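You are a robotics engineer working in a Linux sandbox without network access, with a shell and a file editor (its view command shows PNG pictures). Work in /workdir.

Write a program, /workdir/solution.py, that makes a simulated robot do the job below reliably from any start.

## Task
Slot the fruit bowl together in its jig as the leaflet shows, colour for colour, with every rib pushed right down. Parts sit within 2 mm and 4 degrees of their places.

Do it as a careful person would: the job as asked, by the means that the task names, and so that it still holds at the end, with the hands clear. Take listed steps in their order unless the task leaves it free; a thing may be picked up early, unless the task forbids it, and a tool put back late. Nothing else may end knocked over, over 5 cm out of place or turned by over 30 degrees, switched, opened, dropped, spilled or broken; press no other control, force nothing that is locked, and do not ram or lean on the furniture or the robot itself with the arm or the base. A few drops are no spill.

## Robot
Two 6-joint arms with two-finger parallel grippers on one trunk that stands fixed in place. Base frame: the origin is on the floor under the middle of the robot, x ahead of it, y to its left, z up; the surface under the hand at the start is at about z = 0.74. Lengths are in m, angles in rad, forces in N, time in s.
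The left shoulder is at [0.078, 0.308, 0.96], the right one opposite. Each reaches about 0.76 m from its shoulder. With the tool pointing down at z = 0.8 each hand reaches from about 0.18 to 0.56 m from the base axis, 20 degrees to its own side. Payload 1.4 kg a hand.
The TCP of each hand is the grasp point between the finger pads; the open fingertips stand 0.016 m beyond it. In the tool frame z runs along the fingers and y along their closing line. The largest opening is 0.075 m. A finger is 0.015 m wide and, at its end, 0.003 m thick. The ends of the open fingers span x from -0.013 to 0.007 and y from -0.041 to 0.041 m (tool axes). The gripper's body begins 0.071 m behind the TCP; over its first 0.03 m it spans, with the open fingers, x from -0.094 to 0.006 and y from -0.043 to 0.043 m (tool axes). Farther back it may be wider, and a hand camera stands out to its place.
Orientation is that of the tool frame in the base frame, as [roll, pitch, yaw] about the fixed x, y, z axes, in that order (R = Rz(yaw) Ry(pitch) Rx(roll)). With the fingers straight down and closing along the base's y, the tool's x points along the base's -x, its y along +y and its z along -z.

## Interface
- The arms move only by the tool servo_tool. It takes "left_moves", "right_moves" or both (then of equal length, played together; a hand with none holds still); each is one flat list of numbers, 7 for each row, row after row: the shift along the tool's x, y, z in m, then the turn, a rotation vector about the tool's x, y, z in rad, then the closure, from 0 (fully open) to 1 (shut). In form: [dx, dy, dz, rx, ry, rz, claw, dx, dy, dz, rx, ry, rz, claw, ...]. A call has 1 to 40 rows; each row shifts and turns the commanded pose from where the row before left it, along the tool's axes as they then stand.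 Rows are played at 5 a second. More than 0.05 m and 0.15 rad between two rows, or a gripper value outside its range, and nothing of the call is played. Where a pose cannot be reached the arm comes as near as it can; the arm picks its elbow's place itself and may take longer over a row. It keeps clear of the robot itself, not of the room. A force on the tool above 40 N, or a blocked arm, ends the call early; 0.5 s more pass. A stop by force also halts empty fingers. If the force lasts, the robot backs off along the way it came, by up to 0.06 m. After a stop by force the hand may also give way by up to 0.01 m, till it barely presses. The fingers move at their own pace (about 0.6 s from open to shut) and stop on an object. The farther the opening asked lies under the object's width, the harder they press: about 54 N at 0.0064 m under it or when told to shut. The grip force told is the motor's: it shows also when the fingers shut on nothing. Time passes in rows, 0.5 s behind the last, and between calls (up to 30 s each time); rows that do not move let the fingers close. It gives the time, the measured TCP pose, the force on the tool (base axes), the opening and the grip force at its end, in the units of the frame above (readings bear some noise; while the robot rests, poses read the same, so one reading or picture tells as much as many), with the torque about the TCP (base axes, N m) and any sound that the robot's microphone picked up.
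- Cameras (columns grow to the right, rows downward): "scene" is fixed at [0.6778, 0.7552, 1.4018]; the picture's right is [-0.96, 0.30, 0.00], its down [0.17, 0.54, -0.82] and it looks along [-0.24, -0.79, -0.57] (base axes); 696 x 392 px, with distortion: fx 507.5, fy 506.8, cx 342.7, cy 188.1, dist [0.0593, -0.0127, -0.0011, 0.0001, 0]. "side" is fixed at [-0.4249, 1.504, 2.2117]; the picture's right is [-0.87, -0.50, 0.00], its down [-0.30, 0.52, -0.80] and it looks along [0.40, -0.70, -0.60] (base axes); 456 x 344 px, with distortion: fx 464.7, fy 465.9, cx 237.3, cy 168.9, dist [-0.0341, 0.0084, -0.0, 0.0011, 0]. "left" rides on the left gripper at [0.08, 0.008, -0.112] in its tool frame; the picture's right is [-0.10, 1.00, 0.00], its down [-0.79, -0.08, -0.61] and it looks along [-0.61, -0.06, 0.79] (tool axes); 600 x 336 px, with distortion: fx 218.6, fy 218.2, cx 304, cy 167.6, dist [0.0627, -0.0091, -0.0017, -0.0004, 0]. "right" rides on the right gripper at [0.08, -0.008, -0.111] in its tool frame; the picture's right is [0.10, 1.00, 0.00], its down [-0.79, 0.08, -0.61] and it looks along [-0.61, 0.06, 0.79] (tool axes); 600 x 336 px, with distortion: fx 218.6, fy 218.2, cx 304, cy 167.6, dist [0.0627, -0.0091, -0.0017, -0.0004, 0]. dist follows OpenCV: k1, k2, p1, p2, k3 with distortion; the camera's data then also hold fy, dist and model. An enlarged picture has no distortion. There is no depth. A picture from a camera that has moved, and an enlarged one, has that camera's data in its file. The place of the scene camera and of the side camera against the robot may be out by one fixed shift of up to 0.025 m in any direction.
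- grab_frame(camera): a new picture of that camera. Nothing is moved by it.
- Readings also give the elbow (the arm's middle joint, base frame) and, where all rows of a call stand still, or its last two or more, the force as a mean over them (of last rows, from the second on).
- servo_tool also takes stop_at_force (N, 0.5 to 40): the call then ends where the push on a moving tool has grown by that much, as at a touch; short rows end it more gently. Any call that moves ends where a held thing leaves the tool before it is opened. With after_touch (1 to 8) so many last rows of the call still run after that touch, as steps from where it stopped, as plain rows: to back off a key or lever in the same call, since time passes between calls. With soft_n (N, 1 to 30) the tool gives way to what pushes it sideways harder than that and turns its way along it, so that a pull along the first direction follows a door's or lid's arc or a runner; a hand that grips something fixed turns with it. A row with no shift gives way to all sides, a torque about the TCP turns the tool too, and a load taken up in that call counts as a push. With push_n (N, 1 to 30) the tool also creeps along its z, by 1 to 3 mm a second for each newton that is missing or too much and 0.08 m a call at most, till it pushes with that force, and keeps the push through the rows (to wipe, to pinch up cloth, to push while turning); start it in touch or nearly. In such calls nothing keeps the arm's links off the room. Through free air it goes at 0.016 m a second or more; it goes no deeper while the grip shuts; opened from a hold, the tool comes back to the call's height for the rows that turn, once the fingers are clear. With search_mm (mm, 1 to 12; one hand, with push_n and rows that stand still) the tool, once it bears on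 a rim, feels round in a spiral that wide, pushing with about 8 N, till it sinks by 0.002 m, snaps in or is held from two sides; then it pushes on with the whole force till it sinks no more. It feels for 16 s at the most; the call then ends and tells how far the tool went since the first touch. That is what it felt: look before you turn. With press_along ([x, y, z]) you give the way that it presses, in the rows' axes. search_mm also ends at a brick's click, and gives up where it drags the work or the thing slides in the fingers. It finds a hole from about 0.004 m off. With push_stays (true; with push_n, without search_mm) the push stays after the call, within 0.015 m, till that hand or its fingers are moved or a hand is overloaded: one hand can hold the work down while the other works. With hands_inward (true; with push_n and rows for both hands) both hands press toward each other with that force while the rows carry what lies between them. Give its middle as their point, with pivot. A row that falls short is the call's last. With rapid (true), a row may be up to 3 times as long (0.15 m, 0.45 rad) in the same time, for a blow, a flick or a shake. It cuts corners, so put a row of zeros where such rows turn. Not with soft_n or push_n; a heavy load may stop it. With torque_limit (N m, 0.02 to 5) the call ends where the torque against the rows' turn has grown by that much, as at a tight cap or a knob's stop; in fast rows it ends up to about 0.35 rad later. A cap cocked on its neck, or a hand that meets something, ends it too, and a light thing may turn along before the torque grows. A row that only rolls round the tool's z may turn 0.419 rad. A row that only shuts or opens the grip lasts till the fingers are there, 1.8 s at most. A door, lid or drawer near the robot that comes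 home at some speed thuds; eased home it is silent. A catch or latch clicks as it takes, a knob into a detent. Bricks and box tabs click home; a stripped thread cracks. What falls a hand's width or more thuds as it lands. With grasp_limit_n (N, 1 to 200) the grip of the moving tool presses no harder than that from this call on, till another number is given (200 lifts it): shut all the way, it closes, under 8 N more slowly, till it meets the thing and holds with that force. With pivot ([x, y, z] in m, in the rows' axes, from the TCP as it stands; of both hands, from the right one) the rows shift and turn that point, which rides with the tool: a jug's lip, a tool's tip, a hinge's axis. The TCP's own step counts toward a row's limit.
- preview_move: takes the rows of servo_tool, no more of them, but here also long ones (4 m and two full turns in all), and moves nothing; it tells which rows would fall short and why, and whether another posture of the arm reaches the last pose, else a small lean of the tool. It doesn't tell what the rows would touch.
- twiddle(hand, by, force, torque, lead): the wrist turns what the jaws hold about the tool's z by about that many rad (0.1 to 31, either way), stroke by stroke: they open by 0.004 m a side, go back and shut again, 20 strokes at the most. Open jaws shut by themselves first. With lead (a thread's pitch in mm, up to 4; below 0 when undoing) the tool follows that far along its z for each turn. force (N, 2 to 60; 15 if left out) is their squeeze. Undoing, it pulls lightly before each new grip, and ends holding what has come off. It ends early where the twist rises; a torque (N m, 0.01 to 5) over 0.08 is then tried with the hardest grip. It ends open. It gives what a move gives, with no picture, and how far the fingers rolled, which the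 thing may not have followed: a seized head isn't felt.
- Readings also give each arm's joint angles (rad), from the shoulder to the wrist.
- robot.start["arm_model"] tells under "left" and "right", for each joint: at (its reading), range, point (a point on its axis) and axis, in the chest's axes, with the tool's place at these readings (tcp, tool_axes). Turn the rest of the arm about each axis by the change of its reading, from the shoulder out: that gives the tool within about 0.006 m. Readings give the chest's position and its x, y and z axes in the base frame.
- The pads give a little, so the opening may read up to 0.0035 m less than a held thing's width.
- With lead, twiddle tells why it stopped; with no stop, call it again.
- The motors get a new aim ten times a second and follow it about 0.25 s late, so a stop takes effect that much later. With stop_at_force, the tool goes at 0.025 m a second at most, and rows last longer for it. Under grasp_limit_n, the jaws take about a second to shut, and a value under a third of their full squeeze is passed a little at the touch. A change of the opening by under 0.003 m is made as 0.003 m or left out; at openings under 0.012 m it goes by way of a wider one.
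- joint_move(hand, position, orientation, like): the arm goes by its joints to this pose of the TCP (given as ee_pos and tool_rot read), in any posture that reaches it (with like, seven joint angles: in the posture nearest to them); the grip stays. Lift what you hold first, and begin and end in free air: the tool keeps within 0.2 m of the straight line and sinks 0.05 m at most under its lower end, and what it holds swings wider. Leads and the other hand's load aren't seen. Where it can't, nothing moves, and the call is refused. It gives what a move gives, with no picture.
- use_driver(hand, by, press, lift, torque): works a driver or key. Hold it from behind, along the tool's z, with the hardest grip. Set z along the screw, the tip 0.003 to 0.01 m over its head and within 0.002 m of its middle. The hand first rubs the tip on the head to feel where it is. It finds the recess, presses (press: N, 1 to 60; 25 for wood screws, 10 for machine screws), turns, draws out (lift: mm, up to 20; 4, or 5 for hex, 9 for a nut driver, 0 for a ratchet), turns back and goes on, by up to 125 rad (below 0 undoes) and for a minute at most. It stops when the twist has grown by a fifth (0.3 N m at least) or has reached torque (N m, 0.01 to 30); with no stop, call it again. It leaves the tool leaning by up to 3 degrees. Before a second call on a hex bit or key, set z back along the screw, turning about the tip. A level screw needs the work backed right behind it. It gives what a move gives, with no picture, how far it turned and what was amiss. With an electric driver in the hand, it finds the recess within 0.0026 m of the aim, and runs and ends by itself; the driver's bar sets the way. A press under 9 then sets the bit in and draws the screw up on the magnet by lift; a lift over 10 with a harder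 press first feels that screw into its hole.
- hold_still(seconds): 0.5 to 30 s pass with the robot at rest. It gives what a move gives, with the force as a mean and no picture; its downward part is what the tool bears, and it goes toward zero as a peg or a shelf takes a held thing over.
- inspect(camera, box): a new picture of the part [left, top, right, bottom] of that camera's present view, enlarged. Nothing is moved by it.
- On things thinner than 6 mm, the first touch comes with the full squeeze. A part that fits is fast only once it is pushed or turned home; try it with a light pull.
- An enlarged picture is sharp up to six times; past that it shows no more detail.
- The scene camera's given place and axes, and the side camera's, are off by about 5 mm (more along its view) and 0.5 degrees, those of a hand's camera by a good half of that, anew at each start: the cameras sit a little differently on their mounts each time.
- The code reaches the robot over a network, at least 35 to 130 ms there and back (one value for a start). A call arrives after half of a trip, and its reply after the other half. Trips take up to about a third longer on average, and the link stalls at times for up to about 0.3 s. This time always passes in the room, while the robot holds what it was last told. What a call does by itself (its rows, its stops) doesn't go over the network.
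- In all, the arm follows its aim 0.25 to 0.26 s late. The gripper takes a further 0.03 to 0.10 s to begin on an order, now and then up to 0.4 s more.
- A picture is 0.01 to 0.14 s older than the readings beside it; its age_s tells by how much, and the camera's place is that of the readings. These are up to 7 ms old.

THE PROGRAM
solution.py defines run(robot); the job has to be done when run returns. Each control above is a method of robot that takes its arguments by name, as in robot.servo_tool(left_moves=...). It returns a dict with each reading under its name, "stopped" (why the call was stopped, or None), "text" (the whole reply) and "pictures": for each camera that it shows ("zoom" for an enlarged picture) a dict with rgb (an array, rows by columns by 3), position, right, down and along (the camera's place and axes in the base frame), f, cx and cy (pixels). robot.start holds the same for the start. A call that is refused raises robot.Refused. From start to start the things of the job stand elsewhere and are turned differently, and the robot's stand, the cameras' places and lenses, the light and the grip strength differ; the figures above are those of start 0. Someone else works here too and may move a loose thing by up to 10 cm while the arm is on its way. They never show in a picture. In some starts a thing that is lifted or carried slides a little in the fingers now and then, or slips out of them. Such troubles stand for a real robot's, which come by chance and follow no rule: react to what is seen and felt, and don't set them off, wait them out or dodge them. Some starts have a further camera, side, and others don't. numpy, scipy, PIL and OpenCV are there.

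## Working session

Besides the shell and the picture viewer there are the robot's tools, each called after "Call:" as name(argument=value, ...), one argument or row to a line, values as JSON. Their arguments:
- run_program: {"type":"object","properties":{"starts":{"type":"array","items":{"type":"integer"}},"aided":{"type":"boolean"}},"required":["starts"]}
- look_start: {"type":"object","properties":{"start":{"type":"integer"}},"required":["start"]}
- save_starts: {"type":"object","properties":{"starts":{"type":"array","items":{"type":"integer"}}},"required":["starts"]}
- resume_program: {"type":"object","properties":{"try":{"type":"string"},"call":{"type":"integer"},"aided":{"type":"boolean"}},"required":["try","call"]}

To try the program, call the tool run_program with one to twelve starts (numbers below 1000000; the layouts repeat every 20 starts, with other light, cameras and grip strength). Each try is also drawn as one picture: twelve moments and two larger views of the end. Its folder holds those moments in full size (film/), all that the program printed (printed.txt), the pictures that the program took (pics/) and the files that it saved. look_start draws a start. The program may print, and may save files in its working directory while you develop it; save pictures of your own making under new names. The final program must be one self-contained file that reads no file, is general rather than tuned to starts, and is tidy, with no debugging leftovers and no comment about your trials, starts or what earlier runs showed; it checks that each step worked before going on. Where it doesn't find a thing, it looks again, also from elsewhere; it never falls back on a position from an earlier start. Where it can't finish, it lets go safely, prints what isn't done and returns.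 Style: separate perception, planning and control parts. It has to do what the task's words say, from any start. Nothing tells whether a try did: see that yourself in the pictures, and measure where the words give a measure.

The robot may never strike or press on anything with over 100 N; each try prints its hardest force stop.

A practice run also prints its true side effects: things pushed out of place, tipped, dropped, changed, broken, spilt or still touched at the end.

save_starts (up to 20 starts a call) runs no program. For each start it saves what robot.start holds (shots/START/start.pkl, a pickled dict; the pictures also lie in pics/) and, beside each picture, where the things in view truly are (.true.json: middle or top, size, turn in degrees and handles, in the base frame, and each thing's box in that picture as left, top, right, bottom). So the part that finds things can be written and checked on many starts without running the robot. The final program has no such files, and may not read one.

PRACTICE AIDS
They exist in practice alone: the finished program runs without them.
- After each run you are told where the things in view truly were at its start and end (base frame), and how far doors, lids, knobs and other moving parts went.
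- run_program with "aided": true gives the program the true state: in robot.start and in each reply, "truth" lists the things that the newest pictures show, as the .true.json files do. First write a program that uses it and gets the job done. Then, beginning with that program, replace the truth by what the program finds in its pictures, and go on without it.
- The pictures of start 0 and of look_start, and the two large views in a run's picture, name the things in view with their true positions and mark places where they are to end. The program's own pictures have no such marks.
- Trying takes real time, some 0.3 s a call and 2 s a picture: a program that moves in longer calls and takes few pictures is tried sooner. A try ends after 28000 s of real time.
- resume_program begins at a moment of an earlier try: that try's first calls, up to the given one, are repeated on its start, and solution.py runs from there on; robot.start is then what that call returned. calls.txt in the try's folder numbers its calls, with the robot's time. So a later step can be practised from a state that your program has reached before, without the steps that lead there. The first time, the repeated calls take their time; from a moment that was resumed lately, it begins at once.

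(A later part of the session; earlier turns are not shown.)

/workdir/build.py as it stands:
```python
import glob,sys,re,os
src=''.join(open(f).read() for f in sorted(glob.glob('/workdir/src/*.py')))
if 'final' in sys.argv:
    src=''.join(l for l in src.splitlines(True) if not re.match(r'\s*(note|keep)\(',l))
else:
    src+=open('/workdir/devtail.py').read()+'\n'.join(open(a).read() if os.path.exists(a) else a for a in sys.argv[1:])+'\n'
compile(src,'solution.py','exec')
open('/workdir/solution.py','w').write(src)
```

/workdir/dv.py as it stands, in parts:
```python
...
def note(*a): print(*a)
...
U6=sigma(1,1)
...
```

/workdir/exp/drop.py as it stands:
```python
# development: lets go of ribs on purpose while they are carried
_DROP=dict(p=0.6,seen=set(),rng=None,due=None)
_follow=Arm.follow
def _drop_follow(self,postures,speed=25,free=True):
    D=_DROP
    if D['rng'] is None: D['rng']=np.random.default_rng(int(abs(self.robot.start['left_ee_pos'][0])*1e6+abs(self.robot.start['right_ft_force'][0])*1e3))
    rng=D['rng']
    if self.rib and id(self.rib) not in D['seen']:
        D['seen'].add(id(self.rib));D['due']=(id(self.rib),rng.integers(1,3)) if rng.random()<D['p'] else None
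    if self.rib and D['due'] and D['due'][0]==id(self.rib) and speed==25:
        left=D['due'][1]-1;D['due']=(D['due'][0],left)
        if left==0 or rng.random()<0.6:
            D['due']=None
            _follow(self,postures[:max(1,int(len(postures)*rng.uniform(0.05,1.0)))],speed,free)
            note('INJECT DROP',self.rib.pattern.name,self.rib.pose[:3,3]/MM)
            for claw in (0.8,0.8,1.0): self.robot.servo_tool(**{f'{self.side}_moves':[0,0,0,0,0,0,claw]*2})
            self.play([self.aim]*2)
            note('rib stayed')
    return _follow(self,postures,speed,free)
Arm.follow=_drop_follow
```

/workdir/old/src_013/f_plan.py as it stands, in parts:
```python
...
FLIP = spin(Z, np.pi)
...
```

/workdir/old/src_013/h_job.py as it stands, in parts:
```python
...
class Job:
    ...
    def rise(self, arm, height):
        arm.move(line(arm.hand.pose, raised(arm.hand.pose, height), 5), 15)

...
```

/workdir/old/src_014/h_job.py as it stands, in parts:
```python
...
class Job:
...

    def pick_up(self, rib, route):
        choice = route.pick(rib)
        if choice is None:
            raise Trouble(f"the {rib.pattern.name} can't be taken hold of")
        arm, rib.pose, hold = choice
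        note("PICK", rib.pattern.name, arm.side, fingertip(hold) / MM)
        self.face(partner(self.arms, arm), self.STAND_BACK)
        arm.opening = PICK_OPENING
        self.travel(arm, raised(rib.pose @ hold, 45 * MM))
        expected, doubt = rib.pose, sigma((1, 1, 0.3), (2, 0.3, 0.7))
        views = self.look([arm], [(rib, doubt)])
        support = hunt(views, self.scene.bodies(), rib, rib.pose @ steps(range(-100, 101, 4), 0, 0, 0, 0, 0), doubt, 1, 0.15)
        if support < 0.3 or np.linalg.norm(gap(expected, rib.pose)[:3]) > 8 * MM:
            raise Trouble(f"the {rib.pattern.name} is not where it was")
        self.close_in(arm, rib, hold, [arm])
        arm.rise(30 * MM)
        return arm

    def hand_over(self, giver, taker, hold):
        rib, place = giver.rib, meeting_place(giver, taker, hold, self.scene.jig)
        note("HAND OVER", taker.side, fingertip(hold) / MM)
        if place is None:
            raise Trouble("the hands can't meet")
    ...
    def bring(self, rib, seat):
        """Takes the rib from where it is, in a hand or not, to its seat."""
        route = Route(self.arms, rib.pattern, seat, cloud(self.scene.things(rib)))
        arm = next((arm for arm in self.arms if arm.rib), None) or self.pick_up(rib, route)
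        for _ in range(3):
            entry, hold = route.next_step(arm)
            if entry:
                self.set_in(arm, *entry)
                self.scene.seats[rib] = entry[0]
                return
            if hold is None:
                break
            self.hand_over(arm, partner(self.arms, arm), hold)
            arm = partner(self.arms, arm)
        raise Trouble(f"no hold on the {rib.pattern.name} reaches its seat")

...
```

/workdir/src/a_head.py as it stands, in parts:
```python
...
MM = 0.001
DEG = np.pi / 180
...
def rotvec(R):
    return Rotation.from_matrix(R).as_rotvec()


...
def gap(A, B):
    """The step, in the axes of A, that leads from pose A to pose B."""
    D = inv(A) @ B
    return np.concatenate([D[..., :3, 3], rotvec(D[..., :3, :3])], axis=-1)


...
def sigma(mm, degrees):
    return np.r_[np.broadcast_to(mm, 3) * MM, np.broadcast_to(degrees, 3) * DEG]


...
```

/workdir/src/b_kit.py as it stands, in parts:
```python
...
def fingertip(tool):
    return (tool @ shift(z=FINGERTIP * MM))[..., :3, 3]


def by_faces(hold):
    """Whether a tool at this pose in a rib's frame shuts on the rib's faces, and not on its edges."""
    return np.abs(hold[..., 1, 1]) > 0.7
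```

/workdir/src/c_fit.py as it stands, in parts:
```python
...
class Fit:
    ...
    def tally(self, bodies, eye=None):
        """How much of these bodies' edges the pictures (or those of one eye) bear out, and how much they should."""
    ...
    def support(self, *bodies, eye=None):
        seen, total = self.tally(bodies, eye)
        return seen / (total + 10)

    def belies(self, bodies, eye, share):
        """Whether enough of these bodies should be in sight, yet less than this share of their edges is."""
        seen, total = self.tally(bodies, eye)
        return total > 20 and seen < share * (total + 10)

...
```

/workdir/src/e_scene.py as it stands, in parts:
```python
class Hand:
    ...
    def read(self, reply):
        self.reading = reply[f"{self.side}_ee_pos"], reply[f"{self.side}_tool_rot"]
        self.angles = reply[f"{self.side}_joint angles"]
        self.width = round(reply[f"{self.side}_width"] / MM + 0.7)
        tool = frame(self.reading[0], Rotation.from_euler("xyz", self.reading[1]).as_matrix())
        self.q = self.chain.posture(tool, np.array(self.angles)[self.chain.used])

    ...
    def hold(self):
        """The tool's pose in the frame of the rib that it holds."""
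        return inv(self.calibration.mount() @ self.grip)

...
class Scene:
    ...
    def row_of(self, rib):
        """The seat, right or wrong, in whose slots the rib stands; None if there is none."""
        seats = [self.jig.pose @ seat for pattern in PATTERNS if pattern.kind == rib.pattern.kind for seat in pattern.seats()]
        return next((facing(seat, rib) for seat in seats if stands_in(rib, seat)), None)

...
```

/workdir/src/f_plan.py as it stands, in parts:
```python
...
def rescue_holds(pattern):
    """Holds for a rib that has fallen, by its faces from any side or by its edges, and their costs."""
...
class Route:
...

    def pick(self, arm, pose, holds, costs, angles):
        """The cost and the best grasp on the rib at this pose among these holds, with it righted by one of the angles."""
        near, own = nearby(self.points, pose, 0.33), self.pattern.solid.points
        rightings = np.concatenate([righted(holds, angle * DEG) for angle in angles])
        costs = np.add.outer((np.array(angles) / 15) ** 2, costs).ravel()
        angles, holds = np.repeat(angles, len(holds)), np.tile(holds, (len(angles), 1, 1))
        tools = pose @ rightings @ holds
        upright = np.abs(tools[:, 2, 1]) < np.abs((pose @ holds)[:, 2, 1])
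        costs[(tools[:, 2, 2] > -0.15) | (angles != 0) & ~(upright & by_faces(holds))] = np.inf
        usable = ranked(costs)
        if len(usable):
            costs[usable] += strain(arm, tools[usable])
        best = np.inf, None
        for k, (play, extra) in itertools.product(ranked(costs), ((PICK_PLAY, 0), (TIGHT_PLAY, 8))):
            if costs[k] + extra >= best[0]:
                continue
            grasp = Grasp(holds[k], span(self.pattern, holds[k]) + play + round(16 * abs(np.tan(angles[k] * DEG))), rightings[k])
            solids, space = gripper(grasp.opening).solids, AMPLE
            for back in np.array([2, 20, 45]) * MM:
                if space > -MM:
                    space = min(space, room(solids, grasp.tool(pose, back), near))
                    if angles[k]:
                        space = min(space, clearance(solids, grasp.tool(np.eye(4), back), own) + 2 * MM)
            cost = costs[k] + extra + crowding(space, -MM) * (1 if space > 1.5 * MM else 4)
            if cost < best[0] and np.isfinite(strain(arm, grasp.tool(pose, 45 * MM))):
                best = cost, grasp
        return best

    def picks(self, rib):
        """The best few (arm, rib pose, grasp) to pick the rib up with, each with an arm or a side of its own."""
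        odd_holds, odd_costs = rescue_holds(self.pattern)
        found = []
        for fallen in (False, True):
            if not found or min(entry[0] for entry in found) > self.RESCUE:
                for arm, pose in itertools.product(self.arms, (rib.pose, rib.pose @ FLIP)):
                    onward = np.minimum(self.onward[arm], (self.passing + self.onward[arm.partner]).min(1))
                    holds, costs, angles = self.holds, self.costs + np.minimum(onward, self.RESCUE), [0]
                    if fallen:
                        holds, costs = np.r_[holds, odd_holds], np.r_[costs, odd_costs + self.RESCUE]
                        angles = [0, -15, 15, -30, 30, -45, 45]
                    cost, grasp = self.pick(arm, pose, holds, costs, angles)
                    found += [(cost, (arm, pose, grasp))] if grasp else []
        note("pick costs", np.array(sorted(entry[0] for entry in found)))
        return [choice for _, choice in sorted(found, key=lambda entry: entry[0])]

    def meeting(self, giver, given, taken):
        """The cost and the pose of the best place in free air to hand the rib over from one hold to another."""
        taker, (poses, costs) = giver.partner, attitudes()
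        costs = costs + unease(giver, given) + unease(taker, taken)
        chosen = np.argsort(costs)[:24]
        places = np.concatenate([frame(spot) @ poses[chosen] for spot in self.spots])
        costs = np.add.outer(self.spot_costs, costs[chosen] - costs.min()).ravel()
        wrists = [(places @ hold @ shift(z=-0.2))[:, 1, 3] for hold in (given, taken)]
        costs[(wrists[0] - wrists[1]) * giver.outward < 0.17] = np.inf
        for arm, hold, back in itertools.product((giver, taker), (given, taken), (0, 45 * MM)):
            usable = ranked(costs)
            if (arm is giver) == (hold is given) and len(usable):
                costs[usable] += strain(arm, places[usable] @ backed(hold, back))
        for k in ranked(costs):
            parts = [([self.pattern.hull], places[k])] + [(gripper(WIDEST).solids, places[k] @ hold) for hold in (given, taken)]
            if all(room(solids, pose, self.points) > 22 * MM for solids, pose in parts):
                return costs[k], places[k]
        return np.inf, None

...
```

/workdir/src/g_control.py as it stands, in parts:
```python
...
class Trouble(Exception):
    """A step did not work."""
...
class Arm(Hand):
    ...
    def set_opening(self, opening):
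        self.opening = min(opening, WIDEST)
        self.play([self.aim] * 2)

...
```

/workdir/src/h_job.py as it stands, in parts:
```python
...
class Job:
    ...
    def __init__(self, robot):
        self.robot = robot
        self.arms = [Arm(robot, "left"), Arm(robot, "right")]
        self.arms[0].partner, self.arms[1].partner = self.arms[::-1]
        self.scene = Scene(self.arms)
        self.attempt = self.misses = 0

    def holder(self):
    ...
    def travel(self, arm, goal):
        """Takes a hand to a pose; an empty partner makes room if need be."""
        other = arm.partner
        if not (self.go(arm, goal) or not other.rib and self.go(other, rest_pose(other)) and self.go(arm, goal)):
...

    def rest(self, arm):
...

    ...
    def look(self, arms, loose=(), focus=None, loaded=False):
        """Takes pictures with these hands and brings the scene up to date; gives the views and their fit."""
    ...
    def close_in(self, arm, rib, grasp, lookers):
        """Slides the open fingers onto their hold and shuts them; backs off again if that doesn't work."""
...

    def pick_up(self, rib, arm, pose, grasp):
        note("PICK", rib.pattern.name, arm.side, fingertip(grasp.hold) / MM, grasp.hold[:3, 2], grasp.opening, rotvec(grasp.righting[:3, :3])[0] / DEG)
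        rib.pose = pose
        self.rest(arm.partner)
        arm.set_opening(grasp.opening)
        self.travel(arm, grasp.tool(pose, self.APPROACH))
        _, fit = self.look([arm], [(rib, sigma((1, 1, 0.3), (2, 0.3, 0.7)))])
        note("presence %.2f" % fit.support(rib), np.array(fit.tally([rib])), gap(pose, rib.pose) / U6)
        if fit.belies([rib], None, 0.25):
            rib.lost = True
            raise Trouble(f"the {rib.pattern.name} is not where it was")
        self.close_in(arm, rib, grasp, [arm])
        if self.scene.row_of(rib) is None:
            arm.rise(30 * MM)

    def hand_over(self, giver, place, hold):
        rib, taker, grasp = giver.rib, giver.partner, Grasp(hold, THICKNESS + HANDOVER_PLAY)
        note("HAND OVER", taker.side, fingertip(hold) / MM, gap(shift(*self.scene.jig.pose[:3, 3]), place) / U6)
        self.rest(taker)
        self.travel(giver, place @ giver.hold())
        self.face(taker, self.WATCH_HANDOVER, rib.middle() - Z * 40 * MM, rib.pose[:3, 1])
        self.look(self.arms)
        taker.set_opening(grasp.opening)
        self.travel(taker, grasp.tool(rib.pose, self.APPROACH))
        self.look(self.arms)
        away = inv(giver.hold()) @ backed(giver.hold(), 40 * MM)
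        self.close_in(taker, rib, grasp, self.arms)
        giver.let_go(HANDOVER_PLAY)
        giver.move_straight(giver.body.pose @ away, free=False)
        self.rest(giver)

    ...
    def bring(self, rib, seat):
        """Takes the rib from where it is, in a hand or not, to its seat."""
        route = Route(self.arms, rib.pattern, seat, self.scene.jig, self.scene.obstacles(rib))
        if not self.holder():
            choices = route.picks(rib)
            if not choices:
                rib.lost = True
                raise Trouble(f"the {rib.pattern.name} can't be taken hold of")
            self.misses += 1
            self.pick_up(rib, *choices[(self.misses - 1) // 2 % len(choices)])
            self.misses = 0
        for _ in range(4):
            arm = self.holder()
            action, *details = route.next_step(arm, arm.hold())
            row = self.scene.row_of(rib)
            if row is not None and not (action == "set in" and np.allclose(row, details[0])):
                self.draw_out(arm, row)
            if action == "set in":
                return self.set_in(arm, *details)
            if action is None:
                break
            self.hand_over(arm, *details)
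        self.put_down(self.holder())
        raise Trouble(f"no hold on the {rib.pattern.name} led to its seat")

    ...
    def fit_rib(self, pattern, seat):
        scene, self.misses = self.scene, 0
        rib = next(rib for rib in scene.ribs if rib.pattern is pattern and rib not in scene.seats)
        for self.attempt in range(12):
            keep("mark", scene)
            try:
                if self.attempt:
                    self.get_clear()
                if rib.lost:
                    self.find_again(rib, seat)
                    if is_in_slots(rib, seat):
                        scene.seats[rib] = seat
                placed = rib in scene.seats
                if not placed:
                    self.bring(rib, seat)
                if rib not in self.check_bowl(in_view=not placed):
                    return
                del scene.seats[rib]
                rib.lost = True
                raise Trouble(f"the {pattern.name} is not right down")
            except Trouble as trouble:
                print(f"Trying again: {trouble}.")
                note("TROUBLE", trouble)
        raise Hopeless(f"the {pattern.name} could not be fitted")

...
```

```bash
cd /workdir && cat src/d_search.py src/e_scene.py; cat lg.sh; cat /tmp/resc.py
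```

```text
# ======================================================================================
# Perception: searching for things
# ======================================================================================

def search(view, bodies, movers, motions, reach=4):
    """How well the picture suits the movers' edges after each of these motions (about 0 to 1)."""
    marks = Marks(view, bodies, 1)
    rows = np.flatnonzero([body in movers for body in marks.bodies])
    if len(rows) < 20:
        return np.zeros(len(motions))
    rows = rows[np.linspace(0, len(rows) - 1, min(len(rows), 150)).astype(int)]
    points = np.array([carry(marks.bodies[k].pose, marks.local[k]) for k in rows])
    steps = marks.steps[rows]
    steps = steps / (0.4 * (steps ** 2).sum(1, keepdims=True))
    across = reach * marks.normals[rows]
    picture = cv2.GaussianBlur(view.rgb, (0, 0), reach / 2)
    scores = []
    for part in np.array_split(inv(view.eye.pose) @ motions, len(motions) // 4000 + 1):
        seen = carry(part, points)
        seen[..., 2] = np.maximum(seen[..., 2], NEAR)
        pixels = view.pixels(seen)
        change = view.sample(pixels + across, picture) - view.sample(pixels - across, picture)
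        inside = ((pixels > 0) & (pixels < view.size)).all(-1)
        scores.append((np.clip(np.einsum("ijk,jk->ij", change, steps), -0.5, 1) * inside).mean(1))
    return np.concatenate(scores)


def best_apart(poses, scores, count, mm, degrees):
    """The best scored poses, each differing by this much from all better ones."""
    poses, kept = poses[np.argsort(-scores)[:2000]], []
    while len(poses) and len(kept) < count:
        kept.append(poses[0])
        poses = poses[(np.abs(gap(poses[0], poses)) > sigma(mm, degrees)).any(1)]
    return kept


def steps(*ranges):
    """All pose changes made of these shifts (mm) and turns (degrees), one range for each of the six."""
    table = np.array(list(itertools.product(*map(np.atleast_1d, ranges)))) * sigma(1, 1)
    changes = np.tile(np.eye(4), (len(table), 1, 1))
    changes[:, :3, 3], changes[:, :3, :3] = table[:, :3], Rotation.from_rotvec(table[:, 3:]).as_matrix()
    return changes


def hunt(views, bodies, body, poses, spread, count=3, margin=0.0):
    """Moves the body to the one of these poses that fits best, if that is better by the margin; gives its support."""
    scores = sum(search(view, bodies, [body], poses @ inv(body.pose)) for view in views)
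    found, present = [], body.pose
    for guess in [present] + best_apart(poses, scores, count, 4, 2):
        body.pose = guess
        support = Fit(views, bodies, [Belief(body, spread)]).support(body)
        found.append((support + margin * (guess is present), support, body.pose))
    _, support, body.pose = max(found, key=lambda entry: entry[0])
    note("  hunt", np.array([entry[1] for entry in found]) * 100, gap(present, body.pose) / U6)
    return support


def flat(mm, degrees):
    """The doubt about something that stands on the table."""
    return sigma((mm, mm, 0.1), (0.01, 0.01, degrees))


def find_jig(view, eye_doubt):
    """The jig as one picture shows it, its x pointing away from the robot; None if it isn't seen."""
    shifts, solids = steps(range(-250, 251, 8), range(-500, 501, 8), 0, 0, 0, 0), jig_solids()
    guesses = [Body(solids, shift(*WORK_MIDDLE, TABLE_HEIGHT + PLATE * MM) @ spin(Z, yaw * DEG)) for yaw in range(-90, 90, 4)]
    poses = np.concatenate([shifts @ guess.pose for guess in guesses])
    scores = np.concatenate([search(view, [guess], [guess], shifts) for guess in guesses])
    told, found = view.eye.pose, []
    for pose in best_apart(poses, scores, 8, 20, 15):
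        jig, view.eye.pose = Body(solids, pose), told
        fit = Fit([view], [jig], [Belief(jig, flat(20, 5)), Belief(view.eye, eye_doubt)], (12, 8, 5, 3))
        found.append((fit.support(jig), jig))
    view.eye.pose = told
    support, jig = max(found, key=lambda entry: entry[0])
    note("jig", np.round(sorted(entry[0] for entry in found), 2) * 100)
    return jig if support > 0.62 else None


def woods(view):
    """For each pixel, the name of the colour that it is nearest to, with the light judged by the table."""
    shades = view.rgb[view.valid]
    light = np.median(shades[shades.sum(1) > np.median(shades.sum(1))], axis=0) / TABLE_COLOUR
    palette = {name: np.mean(faces, axis=0) for name, faces in COLOURS.items()} | {"gripper": GRIPPER_COLOUR}
    ratio = np.log(np.maximum(view.rgb / light, 4)[:, :, None] / list(palette.values()))
    brightness = ratio.mean(-1, keepdims=True)
    unlike = (((ratio - brightness) / 0.12) ** 2).sum(-1) + (brightness[..., 0] / 0.35) ** 2
    return np.array(list(palette))[unlike.argmin(-1)]


def share(view, mask, poses, points):
    """For each pose, how much of these points falls on the mask."""
    mask = cv2.GaussianBlur(mask.astype(np.float32), (0, 0), 1.5)
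    mask[[0, -1]] = mask[:, [0, -1]] = 0
    parts = []
    for part in np.array_split(inv(view.eye.pose) @ poses, len(poses) // 20000 + 1):
        seen = carry(part, points)
        seen[..., 2] = np.maximum(seen[..., 2], NEAR)
        parts.append(view.sample(view.pixels(seen), mask).mean(1))
    return np.concatenate(parts)


def spine(pattern):
    """Points just under a rib's upper edge."""
    return np.array([(x, 0, pattern.top(x) - 2) for x in np.linspace(-0.95, 0.95, 25) * pattern.half_length]) * MM


IN_RACK = sigma((5, 0.8, 0.2), (2, 0.2, 0.5))


def find_rack(view, middle, kind, others):
    """The rack of this kind of rib near `middle`, as (support, rack, ribs). Its red ribs give it away."""
    patterns = [pattern for pattern in PATTERNS if pattern.kind == kind for _ in pattern.seats()]
    solids, slots, colours = rack_solids(len(patterns)), rack_slots(len(patterns)), woods(view)
    red = next(pattern for pattern in patterns if pattern.wood == "padauk")
    poses = shift(*middle[:2], TABLE_HEIGHT + PLATE * MM) @ steps(
        range(-180, 181, 8), range(-240, 241, 8), 0, 0, 0, range(-90, 90, 3))
    candidates = []
    for pose in best_apart(poses, share(view, colours == "padauk", poses, spine(red)), 3, (90, 25, 25), 20):
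        rib = Rib(red, pose)
        hunt([view], others + [rib], rib, pose @ steps(range(-40, 41, 8), range(-16, 17, 2), 0, 0, 0, range(-8, 9, 2)),
             flat(6, 2), 2)
        for slot in slots:
            rack = Body(solids, rib.pose @ inv(slot))
            screens = [Body([red.hull], rack.pose @ other, modelled=False) for other in slots]
            fit = Fit([view], others + screens + [rack], [Belief(rack, flat(6, 1))], (8, 4))
            candidates.append((fit.support(rack), rack))
    found = []
    for _, rack in sorted(candidates, key=lambda entry: -entry[0])[:3]:
        places = rack.pose @ np.array(slots)
        shares = [share(view, colours == pattern.wood, places, spine(patterns[0])[4:-4]) for pattern in patterns]
        ribs = [Rib(patterns[k], places[slot]) for k, slot in zip(*linear_sum_assignment(shares, maximize=True))]
        fit = Fit([view], others + [rack] + ribs, [Belief(rack, flat(3, 1))] + [Belief(rib, IN_RACK, rack) for rib in ribs])
        found.append((min(fit.support(rack), fit.support(*ribs)), rack, ribs))
        note("rack", kind, np.array([fit.support(rack), fit.support(*ribs)]) * 100, rack.pose[:3, 3] / MM, " ".join(r.pattern.wood for r in sorted(ribs, key=lambda r: r.pose[1, 3])), np.array([fit.support(r) for r in ribs]) * 100)
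    return max(found, key=lambda entry: entry[0])


def clues(view, sketch, wood):
    """For each pixel, whether it speaks for (1) or against (-1) an unknown rib of this wood, or tells nothing (0)."""
    spots = carry(inv(view.eye.pose), grid(range(250, 620, 10), range(-500, 500, 10), TABLE_HEIGHT / MM))
    u, v = view.pixels(spots[spots[:, 2] > NEAR]).clip(0, view.size - 1).astype(int).T
    bare = (sketch.face[v, u] == 0) & view.valid[v, u]
    light = np.median(view.rgb[v[bare], u[bare]], axis=0) / TABLE_COLOUR if bare.sum() > 50 else 1
    faces = [(name, colour) for name, pair in COLOURS.items() for colour in pair] + [("table", TABLE_COLOUR)]
    ratio = np.log(np.maximum(view.rgb / light, 4)[:, :, None] / [colour for _, colour in faces])
    brightness = ratio.mean(-1, keepdims=True)
    unlike = (((ratio - brightness) / 0.04) ** 2).sum(-1) + (brightness[..., 0] / 0.3) ** 2
    alike = np.array([name == wood for name, _ in faces])[unlike.argmin(-1)]
    expected = np.zeros(len(sketch.colours), np.uint8)
    for body, solid, first in sketch.drawn:
        expected[first:first + len(solid.faces)] = isinstance(body, Rib) and body.pattern.wood == wood
    return (2.0 * alike - 1) * view.valid * (cv2.dilate(expected[sketch.face], np.ones((3, 3))) == 0)


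class Evidence:
    """What several views say for or against a lost rib of one wood, in each cell of the space over the table."""

    CELL = 4
    LOW, HIGH = np.array([180, -640, round(TABLE_HEIGHT / MM) - CELL]), np.array([800, 640, round(TABLE_HEIGHT / MM) + 150])

    def __init__(self, views, things, wood):
        axes = [np.arange(low, high, self.CELL) for low, high in zip(self.LOW, self.HIGH)]
        self.cells = grid(*axes).astype(np.float32)
        votes = np.zeros(len(self.cells))
        for view in views:
            sketch, seen = Sketch(view, things), carry(inv(view.eye.pose), self.cells)
            seen[:, 2] = np.maximum(seen[:, 2], NEAR)
            u, v = (view.pixels(seen) + 0.5).clip(0, view.size - 1).astype(int).T
            shown = (seen[:, 2] < sketch.depth[v, u] + 2 * MM) & (u % (view.size[0] - 1) > 0) & (v % (view.size[1] - 1) > 0)
            votes += shown * clues(view, sketch, wood)[v, u]
        self.votes = np.pad(votes.reshape([len(axis) for axis in axes])[1:-1, 1:-1, 1:-1] / len(views), 1, constant_values=-1)

    def score(self, poses, points):
        index = np.round((carry(poses, points) / MM - self.LOW) / self.CELL).astype(int)
        return self.votes[tuple(np.moveaxis(index.clip(0, np.array(self.votes.shape) - 1), -1, 0))].mean(-1)


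def find_rib(views, things, rib, hints):
    """Moves a lost rib to where these views show it, however it lies; gives its support. Hints are likely poses."""
    pattern, random = rib.pattern, np.random.default_rng(0)
    evidence = Evidence(views, things, pattern.wood)
    places = np.r_[pattern.crossings[0] - PITCH, pattern.crossings][:, None] + (PITCH / 3, 2 * PITCH / 3)
    points = np.array([(x, 0, pattern.bottom(x) + part * (pattern.top(x) - pattern.bottom(x)))
                       for x in places.ravel() if abs(x) < pattern.half_length - 3 for part in (0.1, 0.5, 0.9)]) * MM
    middle = frame(points.mean(0))
    weights = np.maximum(evidence.votes.ravel(), 1e-4) ** 4
    poses = np.tile(np.eye(4), (60000, 1, 1))
    poses[:, :3, 3] = evidence.cells[random.choice(len(weights), len(poses), p=weights / weights.sum())]
    angles = random.uniform(-np.pi, np.pi, (len(poses), 3)) * (1, 0.25, 1) * random.uniform(0, 1, (len(poses), 1)) ** (0, 1, 0)
    poses[:, :3, :3] = Rotation.from_euler("xyz", angles).as_matrix()
    poses[:, :3, 3] -= (poses[:, :3, :3] @ random.choice(points, len(poses))[..., None])[..., 0]
    parents = np.array(best_apart(poses, evidence.score(poses, points), 60, (25, 12, 12), (40, 12, 12)))
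    parents = np.r_[parents, parents @ middle @ spin(X, np.pi) @ inv(middle), hints]
    for size in np.geomspace(1, 0.1, 14):
        changes = random.normal(0, size, (300, 6)) * sigma((25, 10, 10), (30, 6, 6)) * (random.random((300, 6)) < 0.6)
        children = parents[:, None] @ middle @ np.array([np.eye(4)] + [nudge(step) for step in changes]) @ inv(middle)
        scores = np.array([evidence.score(family, points) for family in children])
        parents = children[np.arange(len(parents)), scores.argmax(1)]
    found = []
    for guess in best_apart(parents, scores.max(1), 8, (8, 4, 4), (15, 3, 3)):
        rib.pose = guess
        fit = Fit(views, things + [rib], [Belief(rib, sigma(6, (12, 3, 3)), at=middle)], (6, 4, 3, 3))
        found.append((fit.support(rib), evidence.score(rib.pose[None], points)[0], rib.pose))
    note("find rib", np.array([entry[0] for entry in found]) * 100, np.array([entry[1] for entry in found]) * 100)
    support, _, rib.pose = max(found, key=lambda entry: entry[0] + entry[1])
    return support


class Hand:
    """Where one gripper, its camera and the rib in it are thought to be."""

    def __init__(self, start, side):
        self.side, self.outward = side, 1 if side == "left" else -1
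        self.chain = Chain(start, side)
        self.read(start)
        self.camera = start["pictures"][side]
        self.calibration = Calibration(self.chain, inv(self.chain.forward(self.q)) @ camera_pose(self.camera), self.q)
        self.eye, self.body = Body(), Body(modelled=False)
        self.opening = WIDEST
        self.partner = self.rib = self.grip = None
        self.update()

    def read(self, reply):
        self.reading = reply[f"{self.side}_ee_pos"], reply[f"{self.side}_tool_rot"]
        self.angles = reply[f"{self.side}_joint angles"]
        self.width = round(reply[f"{self.side}_width"] / MM + 0.7)
        tool = frame(self.reading[0], Rotation.from_euler("xyz", self.reading[1]).as_matrix())
        self.q = self.chain.posture(tool, np.array(self.angles)[self.chain.used])

    def update(self):
        """Puts the camera, the gripper and its load where the joints now say."""
        self.calibration.moved(self.q)
        self.eye.pose = self.calibration.eye()
        self.follow_eye()
        if self.rib:
            self.rib.pose = self.eye.pose @ self.grip

    def follow_eye(self):
        self.body.pose = self.eye.pose @ inv(self.calibration.mount())
        self.body.solids = gripper(self.opening or self.width).solids

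    def hold(self):
        """The tool's pose in the frame of the rib that it holds."""
        return inv(self.calibration.mount() @ self.grip)

    def pinch(self):
        """The same, but at the fingertips."""
        return self.hold() @ shift(z=FINGERTIP * MM)


# ======================================================================================
# Perception: keeping track of the scene
# ======================================================================================

# The doubt about a held rib, in the tool's axes, and about one that was set in.
SLIDING, STEADY, BY_EDGES = sigma((3, 1, 3), (0.8, 3, 0.8)), sigma((0.3, 1, 0.3), (0.8, 0.2, 0.8)), sigma(3, 3)
SEATED = sigma((0.6, 0.6, 2.5), (1.2, 1, 0.3))


def face_on(rib, views):
    """Those of the views that show the rib's face and not just its edge."""
    eyes = [carry(inv(rib.pose), view.eye.pose[:3, 3]) for view in views]
    return [view for view, eye in zip(views, eyes) if abs(eye[1]) > 0.3 * np.linalg.norm(eye)]


def facing(seat, rib):
    """The seat, turned the way round that the rib stands."""
    return seat if seat[:3, 0] @ rib.pose[:3, 0] > 0 else seat @ FLIP


def offset(rib, seat):
    return gap(facing(seat, rib), rib.pose)


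def stands_in(rib, seat):
    """Whether the rib stands in the row of slots of this seat, however high or cocked."""
    error = np.abs(offset(rib, seat))
    return error[2] - 0.085 * error[4] < rib.pattern.entry_heights()[0] and (error < sigma((60, 5, 99), (12, 15, 3))).all()


def is_in_slots(rib, seat):
    return (np.abs(offset(rib, seat)) < sigma((3, 3, 0.9 * rib.pattern.entry_heights()[1] / MM), (10, 10, 2))).all()


def is_home(rib, seat):
    error = np.abs(offset(rib, seat))
    return (error < sigma(1.5, (3.6, 1, 1))).all() and error[2] + error[4] * 0.1 < 1.7 * MM


class Scene:
    """What is known of the jig, the racks and the ribs. The jig's place anchors all the rest."""

    # A screen, in the jig's frame, that keeps the hands off the leaflet standing behind the jig.
    SCREEN = np.concatenate([grid(134 + z / 2, range(-300, 231, 10), z) for z in range(0, 260, 10)])

    def __init__(self, hands):
        self.hands = hands
        self.jig, self.racks, self.ribs, self.seats = None, {}, [], {}

    def things(self, but=None):
        return [self.jig, *self.racks.values()] + [rib for rib in self.ribs if rib is not but and not rib.lost]

    def bodies(self):
        return self.things() + [hand.body for hand in self.hands]

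    def obstacles(self, but=None):
        """Points on all things but this rib."""
        points = [body.points() for body in self.things(but)] + [carry(self.jig.pose, self.SCREEN)]
        for body in (self.jig, *self.racks.values()):
            x, y, _ = body.solids[0].corners.max(0) / MM
            points.append(carry(body.pose, grid(np.arange(-x, x, 3), np.arange(-y, y, 3), 0)))
        return np.concatenate(points)

    def row_of(self, rib):
        """The seat, right or wrong, in whose slots the rib stands; None if there is none."""
        seats = [self.jig.pose @ seat for pattern in PATTERNS if pattern.kind == rib.pattern.kind for seat in pattern.seats()]
        return next((facing(seat, rib) for seat in seats if stands_in(rib, seat)), None)

    def orient(self, hand, view):
        """Finds a hand's camera against the things known, even if it is some degrees off; says if that worked."""
        told, known = hand.eye.pose, self.things(hand.rib)
        motions = told @ steps(0, 0, 0, range(-10, 11), range(-10, 11), range(-6, 7, 2)) @ inv(told)
        found = []
        for hand.eye.pose in best_apart(inv(motions) @ told, search(view, self.bodies(), known, motions, 3), 4, 1, 2.5):
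            fit = Fit([view], known + [hand.body], [Belief(hand.eye, sigma(20, 4))], (8, 6, 4, 3), hand.follow_eye)
            found.append((fit.support(*known), hand.eye.pose, fit.covariance_of(hand.eye)))
        support, pose, covariance = max(found, key=lambda entry: entry[0])
        note("orient", hand.side, np.array([entry[0] for entry in found]), gap(told, pose) / U6)
        if support > 0.62:
            hand.calibration.learn(pose, covariance)
        hand.update()
        return support > 0.62

    def regrip(self, hand, views):
        """Finds a rib that has slid in the fingers; says if that worked."""
        rib, pinch = hand.rib, hand.pinch()
        start = rib.pose @ pinch
        for reach, turns in ((range(-24, 25, 3), range(-30, 31, 2)), (range(-48, 49, 4), range(-70, 71, 2))):
            poses = start @ steps(reach, 0, reach, 0, turns, 0) @ inv(pinch)
            support = hunt(views, self.bodies(), rib, poses, sigma(3, 2), margin=0.08)
            if support > 0.45:
                break
        note(" slid", gap(hand.eye.pose @ hand.grip, rib.pose) / U6)
        if support > 0.3:
            hand.grip = inv(hand.eye.pose) @ rib.pose
        return support > 0.3

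    def fit(self, hands, views, loose, loaded):
        beliefs = [Belief(body, spread) for body, spread in loose]
        for hand in hands:
            doubt = np.maximum(2 * hand.calibration.doubt(), sigma(1.5, 0.4))
            beliefs.append(Belief(hand.eye, sigma(5, 1.2) if loaded and hand.rib else doubt))
            if hand.rib:
                spread = BY_EDGES if not by_faces(hand.hold()) else SLIDING if face_on(hand.rib, views) else STEADY
                beliefs.append(Belief(hand.rib, spread, hand.eye, hand.pinch()))
        return Fit(views, self.bodies(), beliefs, (10, 6, 4, 3), lambda: [hand.follow_eye() for hand in hands])

    def fix(self, hands, views, loose=(), loaded=False):
        """Fixes these hands' cameras, a held rib and the loose (body, doubt) pairs in their views.

        Gives the fit, or None if the pictures don't show what is expected. A `loaded` hand is
        bent by what it presses on, so nothing is learnt of its joints.
        """
        keep("before", self)
        holder = next((hand for hand in hands if hand.rib), None)
        rib = holder and holder.rib
        fit = self.fit(hands, views, loose, loaded)
        astray = [(hand, view) for hand, view in zip(hands, views) if fit.belies(self.things(rib), hand.eye, 0.4)]
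        slid = rib and (fit.belies([rib], None, 0.4) or any(fit.belies([rib], view.eye, 0.55) for view in face_on(rib, views)))
        if astray or slid:
            found = all(self.orient(hand, view) for hand, view in astray) and (not rib or self.regrip(holder, views))
            for hand in hands:
                hand.update()
            if not found:
                return None
            fit = self.fit(hands, views, loose, loaded)
        keep("after", self, views, fit)
        for hand in hands:
            note(" eye", hand.side, gap(hand.calibration.eye(), hand.eye.pose) / U6, "sup %.2f" % fit.support(*self.things(rib), eye=hand.eye))
            if hand.rib:
                note(" grip", gap(hand.eye.pose @ hand.grip, rib.pose) / U6, "sup", np.array([fit.support(rib, eye=a.eye) for a in hands]), "doubt", fit.doubt(rib) / U6)
                hand.grip = inv(hand.eye.pose) @ rib.pose
            if not (loaded and hand.rib):
                hand.calibration.learn(hand.eye.pose, fit.covariance_of(hand.eye))
                hand.update()
        return fit

    def add_rack(self, view, middle):
        """Looks for a rack not yet found, with its ribs, near this point of the table."""
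        found = [find_rack(view, middle, kind, self.bodies()) + (kind,) for kind in KINDS]
        support, rack, ribs, kind = max(found, key=lambda entry: entry[0])
        if support > 0.55 and kind not in self.racks:
            self.racks[kind] = rack
            self.ribs += ribs

    def strays(self, views):
        """Checks the ribs that were set in; gives for each that isn't home how well its pose is borne out."""
        for rib, seat in self.seats.items():
            rib.pose = seat
        fit = self.fix(self.hands, views, [(rib, SEATED) for rib in self.seats])
        if fit is None:
            return None
        strays = {}
        for rib, seat in self.seats.items():
            support = fit.support(rib)
            if support < 0.5:
                lifts = steps(0, 0, range(0, 46, 3), 0, np.arange(-9, 10, 1.5), 0)
                support = hunt(views, self.bodies(), rib, seat @ lifts, SEATED, margin=0.12)
            if support < 0.3 or not is_home(rib, seat):
                strays[rib] = support
                note("STRAY", rib.pattern.name, offset(rib, seat) / U6, "%.2f" % support)
        note("CHECK", list(self.seats)[-1].pattern.name, offset(list(self.seats)[-1], list(self.seats.values())[-1]) / U6, "sup", np.array([fit.support(rib) for rib in self.seats]).round(2) * 100, "z", np.array([offset(*e)[2] for e in self.seats.items()]) / MM)
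        return strays


#!/bin/bash
# lg.sh run from to [extra-hide-regex]
awk -v a=${2:-0} -v b=${3:-99999} '($1+0>=a && $1+0<=b)' runs/$1/log.txt | grep -v "joints allow" | grep -v -E "^ *[0-9]+ +(${4:-eye|grip|settle|align|way|hunt|orient|rack|jig|presence|next step|handover|pick costs})" | sed 's/  */ /g' | cut -c1-${5:-150}
import sys;sys.path.insert(0,'/workdir')
from dropsim import *
run=sys.argv[2] if len(sys.argv)>2 else '015_start103';full=len(sys.argv)>3
D=pickle.load(open(f'/workdir/drops{sys.argv[1]}.pkl','rb'));last=None;bad=0;t=time.time();kinds=dict(std=0,face=0,edge=0)
for n,(k,s,E) in enumerate(D):
    if k!=last: S,rib,seat=stage(run,k);R=Route(S.hands,rib.pattern,seat,S.jig,S.obstacles(rib));last=k
    rib.pose=S.jig.pose@E;ch=R.picks(rib)
    tag=f'{n} {k} {(E[:3,3]/MM).round()} {Rotation.from_matrix(E[:3,:3]).as_euler("xyz",degrees=True).round()}'
    if not ch: print('NO PICK',tag,flush=True);bad+=1;continue
    arm,pose,g=ch[0];hold=g.hold;kind='std' if (np.abs(R.holds-hold).sum((1,2))<1e-9).any() else 'face' if by_faces(hold) else 'edge';kk=kind+('R' if g.righting[1,1]<.999 else '');kinds[kk]=kinds.get(kk,0)+1
    if full and kind!='std':
        h=hold;a=arm;chain=[]
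        for _ in range(4):
            st=R.next_step(a,h);chain.append(st[0] and st[0][0])
            if not st[0] or st[0]=='set in': break
            a,h=a.partner,st[2]
        if chain[-1]!='s': print('NO ROUTE',tag,kind,arm.side,(fingertip(hold)/MM).round(),hold[:3,2].round(1),chain,flush=True)
print('bad',bad,'of',len(D),kinds,round(time.time()-t))
```

```bash
cd /workdir && ./lg.sh 020_start120 0 9999 'eye|grip|settle|align|way|hunt|orient|rack|jig|presence|next step|handover' 200 | head -40; cat dropsim.py | head -40
```

```text
 33 pick costs [7.0]
 33 PICK long walnut rib left [-110.5 0.0 41.1] [0.64, 0.0, -0.77] 20 0.0
 44 grasp left [ 1.6 0.9 -0.1 -0.2 0.6 0.1] width 6 6
 45 HAND OVER right [17.0 -0.0 10.8] [-80.0 0.0 105.0 -0.0 -0.0 -90.0]
 64 grasp right [-0.9 0.2 -1.0 0.0 0.2 -0.1] width 6 6
 68 SET IN lean 0.0 [ 44.8 94.2 120.8 71.8 122.6 -103.6]
 70 INJECT DROP long walnut rib [491.6 -46.7 808.5]
 74 TROUBLE the long walnut rib slipped out of the right hand
 99 find rib [71.8 71.9 71.9 71.8 71.7 71.9 9.3 13.2] [91.0 91.0 91.0 91.0 91.0 91.0 80.6 75.3]
 109 FOUND long walnut rib 0.72 [-49.4 -2.9 23.1] [ 90.0 -0.0 -96.1]
 109 pick costs [ 8.4 12.4 13.1 14.9]
 109 PICK long walnut rib right [-8.5 0.0 10.6] [0.26, 0.0, -0.97] 24 14.999999999999998
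 111 PREVIEW right hand would fall short: row 35, 36 (row 35: the arm would meet the robot's body; short by 0.009 m and 0.0 rad; no clear posture reaches the last pose from here; it does with the tool
 112 PREVIEW right hand would fall short: row 35, 36 (row 35: the arm would meet the robot's body; short by 0.01 m and 0.0 rad; no clear posture reaches the last pose from here; it does with the tool 
 113 PREVIEW right hand would fall short: row 35, 36 (row 35: the arm would meet the robot's body; short by 0.011 m and 0.0 rad; no clear posture reaches the last pose from here; it does with the tool
 114 PREVIEW right hand would fall short: row 35, 36 (row 35: the arm would meet the robot's body; short by 0.009 m and 0.0 rad; no clear posture reaches the last pose from here; it does with the tool
 115 PREVIEW right hand would fall short: row 35, 36 (row 35: the arm would meet the robot's body; short by 0.01 m and 0.0 rad; no clear posture reaches the last pose from here; it does with the tool 
 116 PREVIEW right hand would fall short: row 35, 36 (row 35: the arm would meet the robot's body; short by 0.01 m and 0.0 rad; no clear posture reaches the last pose from here; it does with the tool 
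 117 PREVIEW right hand would fall short: row 35, 36 (row 35: the arm would meet the robot's body; short by 0.011 m and 0.0 rad; no clear posture reaches the last pose from here; it does with the tool
 118 PREVIEW right hand would fall short: row 35, 36 (row 35: the arm would meet the robot's body; short by 0.014 m and 0.0 rad; no clear posture reaches the last pose from here; it does with the tool
 121 PREVIEW right hand would fall short: row 35, 36 (row 35: the arm would meet the robot's body; short by 0.009 m and 0.0 rad; no clear posture reaches the last pose from here; it does with the tool
 122 PREVIEW right hand would fall short: row 35, 36 (row 35: the arm would meet the robot's body; short by 0.01 m and 0.0 rad; no clear posture reaches the last pose from here; it does with the tool 
 123 PREVIEW right hand would fall short: row 35, 36 (row 35: the arm would meet the robot's body; short by 0.011 m and 0.0 rad; no clear posture reaches the last pose from here; it does with the tool
 124 PREVIEW right hand would fall short: row 35, 36 (row 35: the arm would meet the robot's body; short by 0.009 m and 0.0 rad; no clear posture reaches the last pose from here; it does with the tool
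 125 PREVIEW right hand would fall short: row 35, 36 (row 35: the arm would meet the robot's body; short by 0.01 m and 0.0 rad; no clear posture reaches the last pose from here; it does with the tool 
 126 PREVIEW right hand would fall short: row 35, 36 (row 35: the arm would meet the robot's body; short by 0.01 m and 0.0 rad; no clear posture reaches the last pose from here; it does with the tool 
 127 PREVIEW right hand would fall short: row 35, 36 (row 35: the arm would meet the robot's body; short by 0.011 m and 0.0 rad; no clear posture reaches the last pose from here; it does with the tool
 128 PREVIEW right hand would fall short: row 35, 36 (row 35: the arm would meet the robot's body; short by 0.012 m and 0.0 rad; no clear posture reaches the last pose from here; it does with the tool
 128 TROUBLE the right hand has no free way
 130 pick costs [ 8.4 12.4 13.1 14.8]
 130 PICK long walnut rib right [-8.5 0.0 10.6] [0.26, 0.0, -0.97] 24 14.999999999999998
 132 PREVIEW right hand would fall short: row 35, 36 (row 35: the arm would meet the robot's body; short by 0.012 m and 0.0 rad; no clear posture reaches the last pose from here; it does with the tool
 133 PREVIEW right hand would fall short: row 35, 36 (row 35: the arm would meet the robot's body; short by 0.007 m and 0.0 rad; no clear posture reaches the last pose from here; it does with the tool
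 134 PREVIEW right hand would fall short: row 35, 36 (row 35: the arm would meet the robot's body; short by 0.008 m and 0.0 rad; no clear posture reaches the last pose from here; it does with the tool
 135 PREVIEW right hand would fall short: row 35, 36 (row 35: the arm would meet the robot's body; short by 0.01 m and 0.0 rad; no clear posture reaches the last pose from here; it does with the tool 
 136 PREVIEW right hand would fall short: row 35, 36 (row 35: the arm would meet the robot's body; short by 0.007 m and 0.0 rad; no clear posture reaches the last pose from here; it does with the tool
 137 PREVIEW right hand would fall short: row 35, 36 (row 35: the arm would meet the robot's body; short by 0.009 m and 0.0 rad; no clear posture reaches the last pose from here; it does with the tool
 138 PREVIEW right hand would fall short: row 35, 36 (row 35: the arm would meet the robot's body; short by 0.008 m and 0.0 rad; no clear posture reaches the last pose from here; it does with the tool
 139 PREVIEW right hand would fall short: row 35, 36 (row 35: the arm would meet the robot's body; short by 0.008 m and 0.0 rad; no clear posture reaches the last pose from here; it does with the tool
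 142 PREVIEW right hand would fall short: row 35, 36 (row 35: the arm would meet the robot's body; short by 0.012 m and 0.0 rad; no clear posture reaches the last pose from here; it does with the tool
# offline: my own rough rigid-body drop model, to get plausible landing poses for testing the planner
import sys;sys.path.insert(0,'/workdir')
from dv import *
import dv
dv.note=lambda *a:None
from scipy.ndimage import distance_transform_edt as edt, map_coordinates
def stage(run,k):
    st,log=run_log(run);c=[e['call'] for e in log if e['tag']=='mark'][0]
    S,_,_=scene_at(run,c,'mark');n=0
    for p in PATTERNS:
        for seat in p.seats():
            seat=S.jig.pose@seat;rib=next(r for r in S.ribs if r.pattern is p and r not in S.seats)
            if n==k: return S,rib,seat
            rib.pose=seat;S.seats[rib]=seat;n+=1
def inside(solid,P):
    n=len(solid.corners)//2;c=solid.corners
    o=c[0];ny=c[n]-c[0];t=np.linalg.norm(ny);ny=ny/t
    xy=c[:n][:,[0,2]];lo=xy.min(0)-.001;im=np.zeros(((xy.max(0)-lo)/.00025+4).astype(int)[::-1],np.uint8)
    cv2.fillPoly(im,[((xy-lo)/.00025).round().astype(np.int32)],1)
    d=(P-o)@ny;ok=(d>=0)&(d<=t);ij=((P[:,[0,2]]-lo)/.00025).round().astype(int)
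    ok&=(ij>=0).all(1)&(ij<im.shape[::-1]).all(1);r=np.zeros(len(P),bool);r[ok]=im[ij[ok,1],ij[ok,0]]>0;return r
H=.001
def field(S,rib):
    ax=[np.arange(-.26,.22,H),np.arange(-.46,.46,H),np.arange(-.0125,.1,H)];occ=np.zeros([len(a) for a in ax],bool);occ[:,:,ax[2]<-.008]=True
    for b in S.things(rib):
        T=inv(S.jig.pose)@b.pose
        for s in b.solids:
            c=carry(T,s.corners);sl=tuple(slice(*np.searchsorted(a,[l,h])) for a,l,h in zip(ax,c.min(0),c.max(0)))
            G=np.stack(np.meshgrid(*[a[x] for a,x in zip(ax,sl)],indexing='ij'),-1)
            occ[sl]|=inside(s,carry(inv(T),G.reshape(-1,3))).reshape(G.shape[:3])
    return np.array([a[0] for a in ax]),np.where(occ,0.5-edt(occ),0.5).astype(np.float32)*H
def drop(lo,F,p,T,v,rng):
    G=grid(np.arange(-140,141,4),[0],np.arange(1,75,4));G=G[inside(p.solid,G)];com=G.mean(0);m=.025
    I=m*(np.eye(3)*((G-com)**2).sum(1).mean()-np.cov((G-com).T)+np.diag([3e-6,0,3e-6]));Ii=inv(I)
    P=np.r_[G+Y*.003,G-Y*.003,p.solid.points[::2]]-com;P=P*(1,.8,1)
    R=T[:3,:3].copy();x=carry(T,com);w=rng.normal(0,1.5,3)*(2,1,.3);dt=4e-4;sh=np.array(F.shape)-2;still=0
    for it in range(3500):
        r=P@R.T;g=(r+x-lo)/H;i=np.clip(g.round().astype(int),1,sh);near=F[i[:,0],i[:,1],i[:,2]]<0
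        f=np.array([0,0,-9.81*m]);tq=np.zeros(3)
        if near.any():
```

```bash
cd /workdir && python3 - <<'E'
import re
p='src/f_plan.py';s=open(p).read()
s=s.replace('''    def pick(self, arm, pose, holds, costs, angles):
        """The cost and the best grasp on the rib at this pose among these holds, with it righted by one of the angles."""
''','''    def pick(self, arm, pose, holds, costs, angles, shunned):
        """The cost and the best grasp on the rib at this pose among these holds, with it righted by one of the angles."""
''')
s=s.replace('''        costs[(tools[:, 2, 2] > -0.15) | (angles != 0) & ~(upright & by_faces(holds))] = np.inf
''','''        costs[(tools[:, 2, 2] > -0.15) | (angles != 0) & ~(upright & by_faces(holds))] = np.inf
        costs += (np.maximum(0, tools[:, 2, 2] + 0.55) / 0.07) ** 2
        for tool in shunned:
            costs += 10 * np.exp(-((gap(tool, tools) / sigma(70, 40)) ** 2).sum(1))
''')
a=s.index('    def picks(self, rib):');b=s.index('    def meeting(')
s=s[:a]+'''    def best_pick(self, rib, failures):
        """The best (arm, rib pose, grasp) to pick the rib up with, unlike the (arm, tool pose) pairs that failed."""
        odd_holds, odd_costs = rescue_holds(self.pattern)
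        best, choice = np.inf, None
        for fallen, arm, pose in itertools.product((False, True), self.arms, (rib.pose, rib.pose @ FLIP)):
            onward = np.minimum(self.onward[arm], (self.passing + self.onward[arm.partner]).min(1))
            holds, costs, angles = self.holds, self.costs + np.minimum(onward, self.RESCUE), [0]
            if fallen:
                holds, costs = np.r_[holds, odd_holds], np.r_[costs, odd_costs + self.RESCUE]
                angles = [0, -15, 15, -30, 30, -45, 45]
            if not fallen or best > self.RESCUE:
                cost, grasp = self.pick(arm, pose, holds, costs, angles, [tool for by, tool in failures if by is arm])
                if cost < best:
                    best, choice = cost, (arm, pose, grasp)
        note("pick cost %.1f" % best)
        return choice

'''+s[b:]
open(p,'w').write(s)
p='src/h_job.py';s=open(p).read()
s=s.replace('''        self.attempt = self.misses = 0
''','''        self.attempt, self.failed_picks = 0, []
''')
s=s.replace('''            choices = route.picks(rib)
            if not choices:
                rib.lost = True
                raise Trouble(f"the {rib.pattern.name} can't be taken hold of")
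            self.misses += 1
            self.pick_up(rib, *choices[(self.misses - 1) // 2 % len(choices)])
            self.misses = 0
''','''            self.pick_up(rib, route)
''')
a=s.index('    def pick_up(');b=s.index('    def hand_over(')
s=s[:a]+'''    def pick_up(self, rib, route):
        choice = route.best_pick(rib, self.failed_picks)
        if choice is None:
            rib.lost = True
            raise Trouble(f"the {rib.pattern.name} can't be taken hold of")
        arm, rib.pose, grasp = choice
        note("PICK", rib.pattern.name, arm.side, fingertip(grasp.hold) / MM, grasp.hold[:3, 2], grasp.opening, round(rotvec(grasp.righting[:3, :3])[0] / DEG), "tool", grasp.tool(rib.pose)[:3, 2])
        self.failed_picks.append((arm, grasp.tool(rib.pose)))
        self.rest(arm.partner)
        arm.set_opening(grasp.opening)
        self.travel(arm, grasp.tool(rib.pose, self.APPROACH))
        _, fit = self.look([arm], [(rib, sigma((1, 1, 0.3), (2, 0.3, 0.7)))])
        note("presence %.2f" % fit.support(rib), np.array(fit.tally([rib])), gap(choice[1], rib.pose) / U6)
        if fit.belies([rib], None, 0.25):
            rib.lost = True
            raise Trouble(f"the {rib.pattern.name} is not where it was")
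        self.close_in(arm, rib, grasp, [arm])
        if self.scene.row_of(rib) is None:
            arm.rise(30 * MM)
        self.failed_picks.pop()

'''+s[b:]
s=s.replace("scene, self.misses = self.scene, 0","scene, self.failed_picks = self.scene, []")
open(p,'w').write(s)
E
sed -i 's/ch=R.picks(rib)/ch=R.best_pick(rib,[])/; s/arm,pose,g=ch\[0\]/arm,pose,g=ch/' /tmp/resc.py; cp /tmp/resc.py exp/resc.py; sed -i 's/pick costs/pick cost/' lg.sh; python3 build.py exp/drop.py && head -12 dv.py && grep -n "misses" src/*.py
```

```text
import json,pickle,glob,os,sys,time
for _f in sorted(glob.glob('/workdir/src/*.py')): exec(compile(open(_f).read(),_f,'exec'))
np.set_printoptions(precision=3,suppress=True,linewidth=220)
def note(*a): print(*a)
def keep(*a,**k): pass
def loadpic(f):
    c=json.load(open(f+'.json'));c['rgb']=cv2.imread(f+'.png')[:,:,::-1].copy();return c
def told(c):
    U,_,V=np.linalg.svd(np.array([c['right'],c['down'],c['along']]).T);return frame(c['position'],U@V)
def overlay(view,bodies,scale=1,reach=4):
    m=Marks(view,bodies,reach)
    im=cv2.resize(np.clip(view.rgb,0,255).astype(np.uint8)[:,:,::-1],None,fx=scale,fy=scale,interpolation=cv2.INTER_CUBIC).copy()
```

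```bash
cd /workdir && sed -i 's/p=0.6,seen/p=0.3,seen/' exp/drop.py && python3 build.py exp/drop.py
```

```text
(no output)
```

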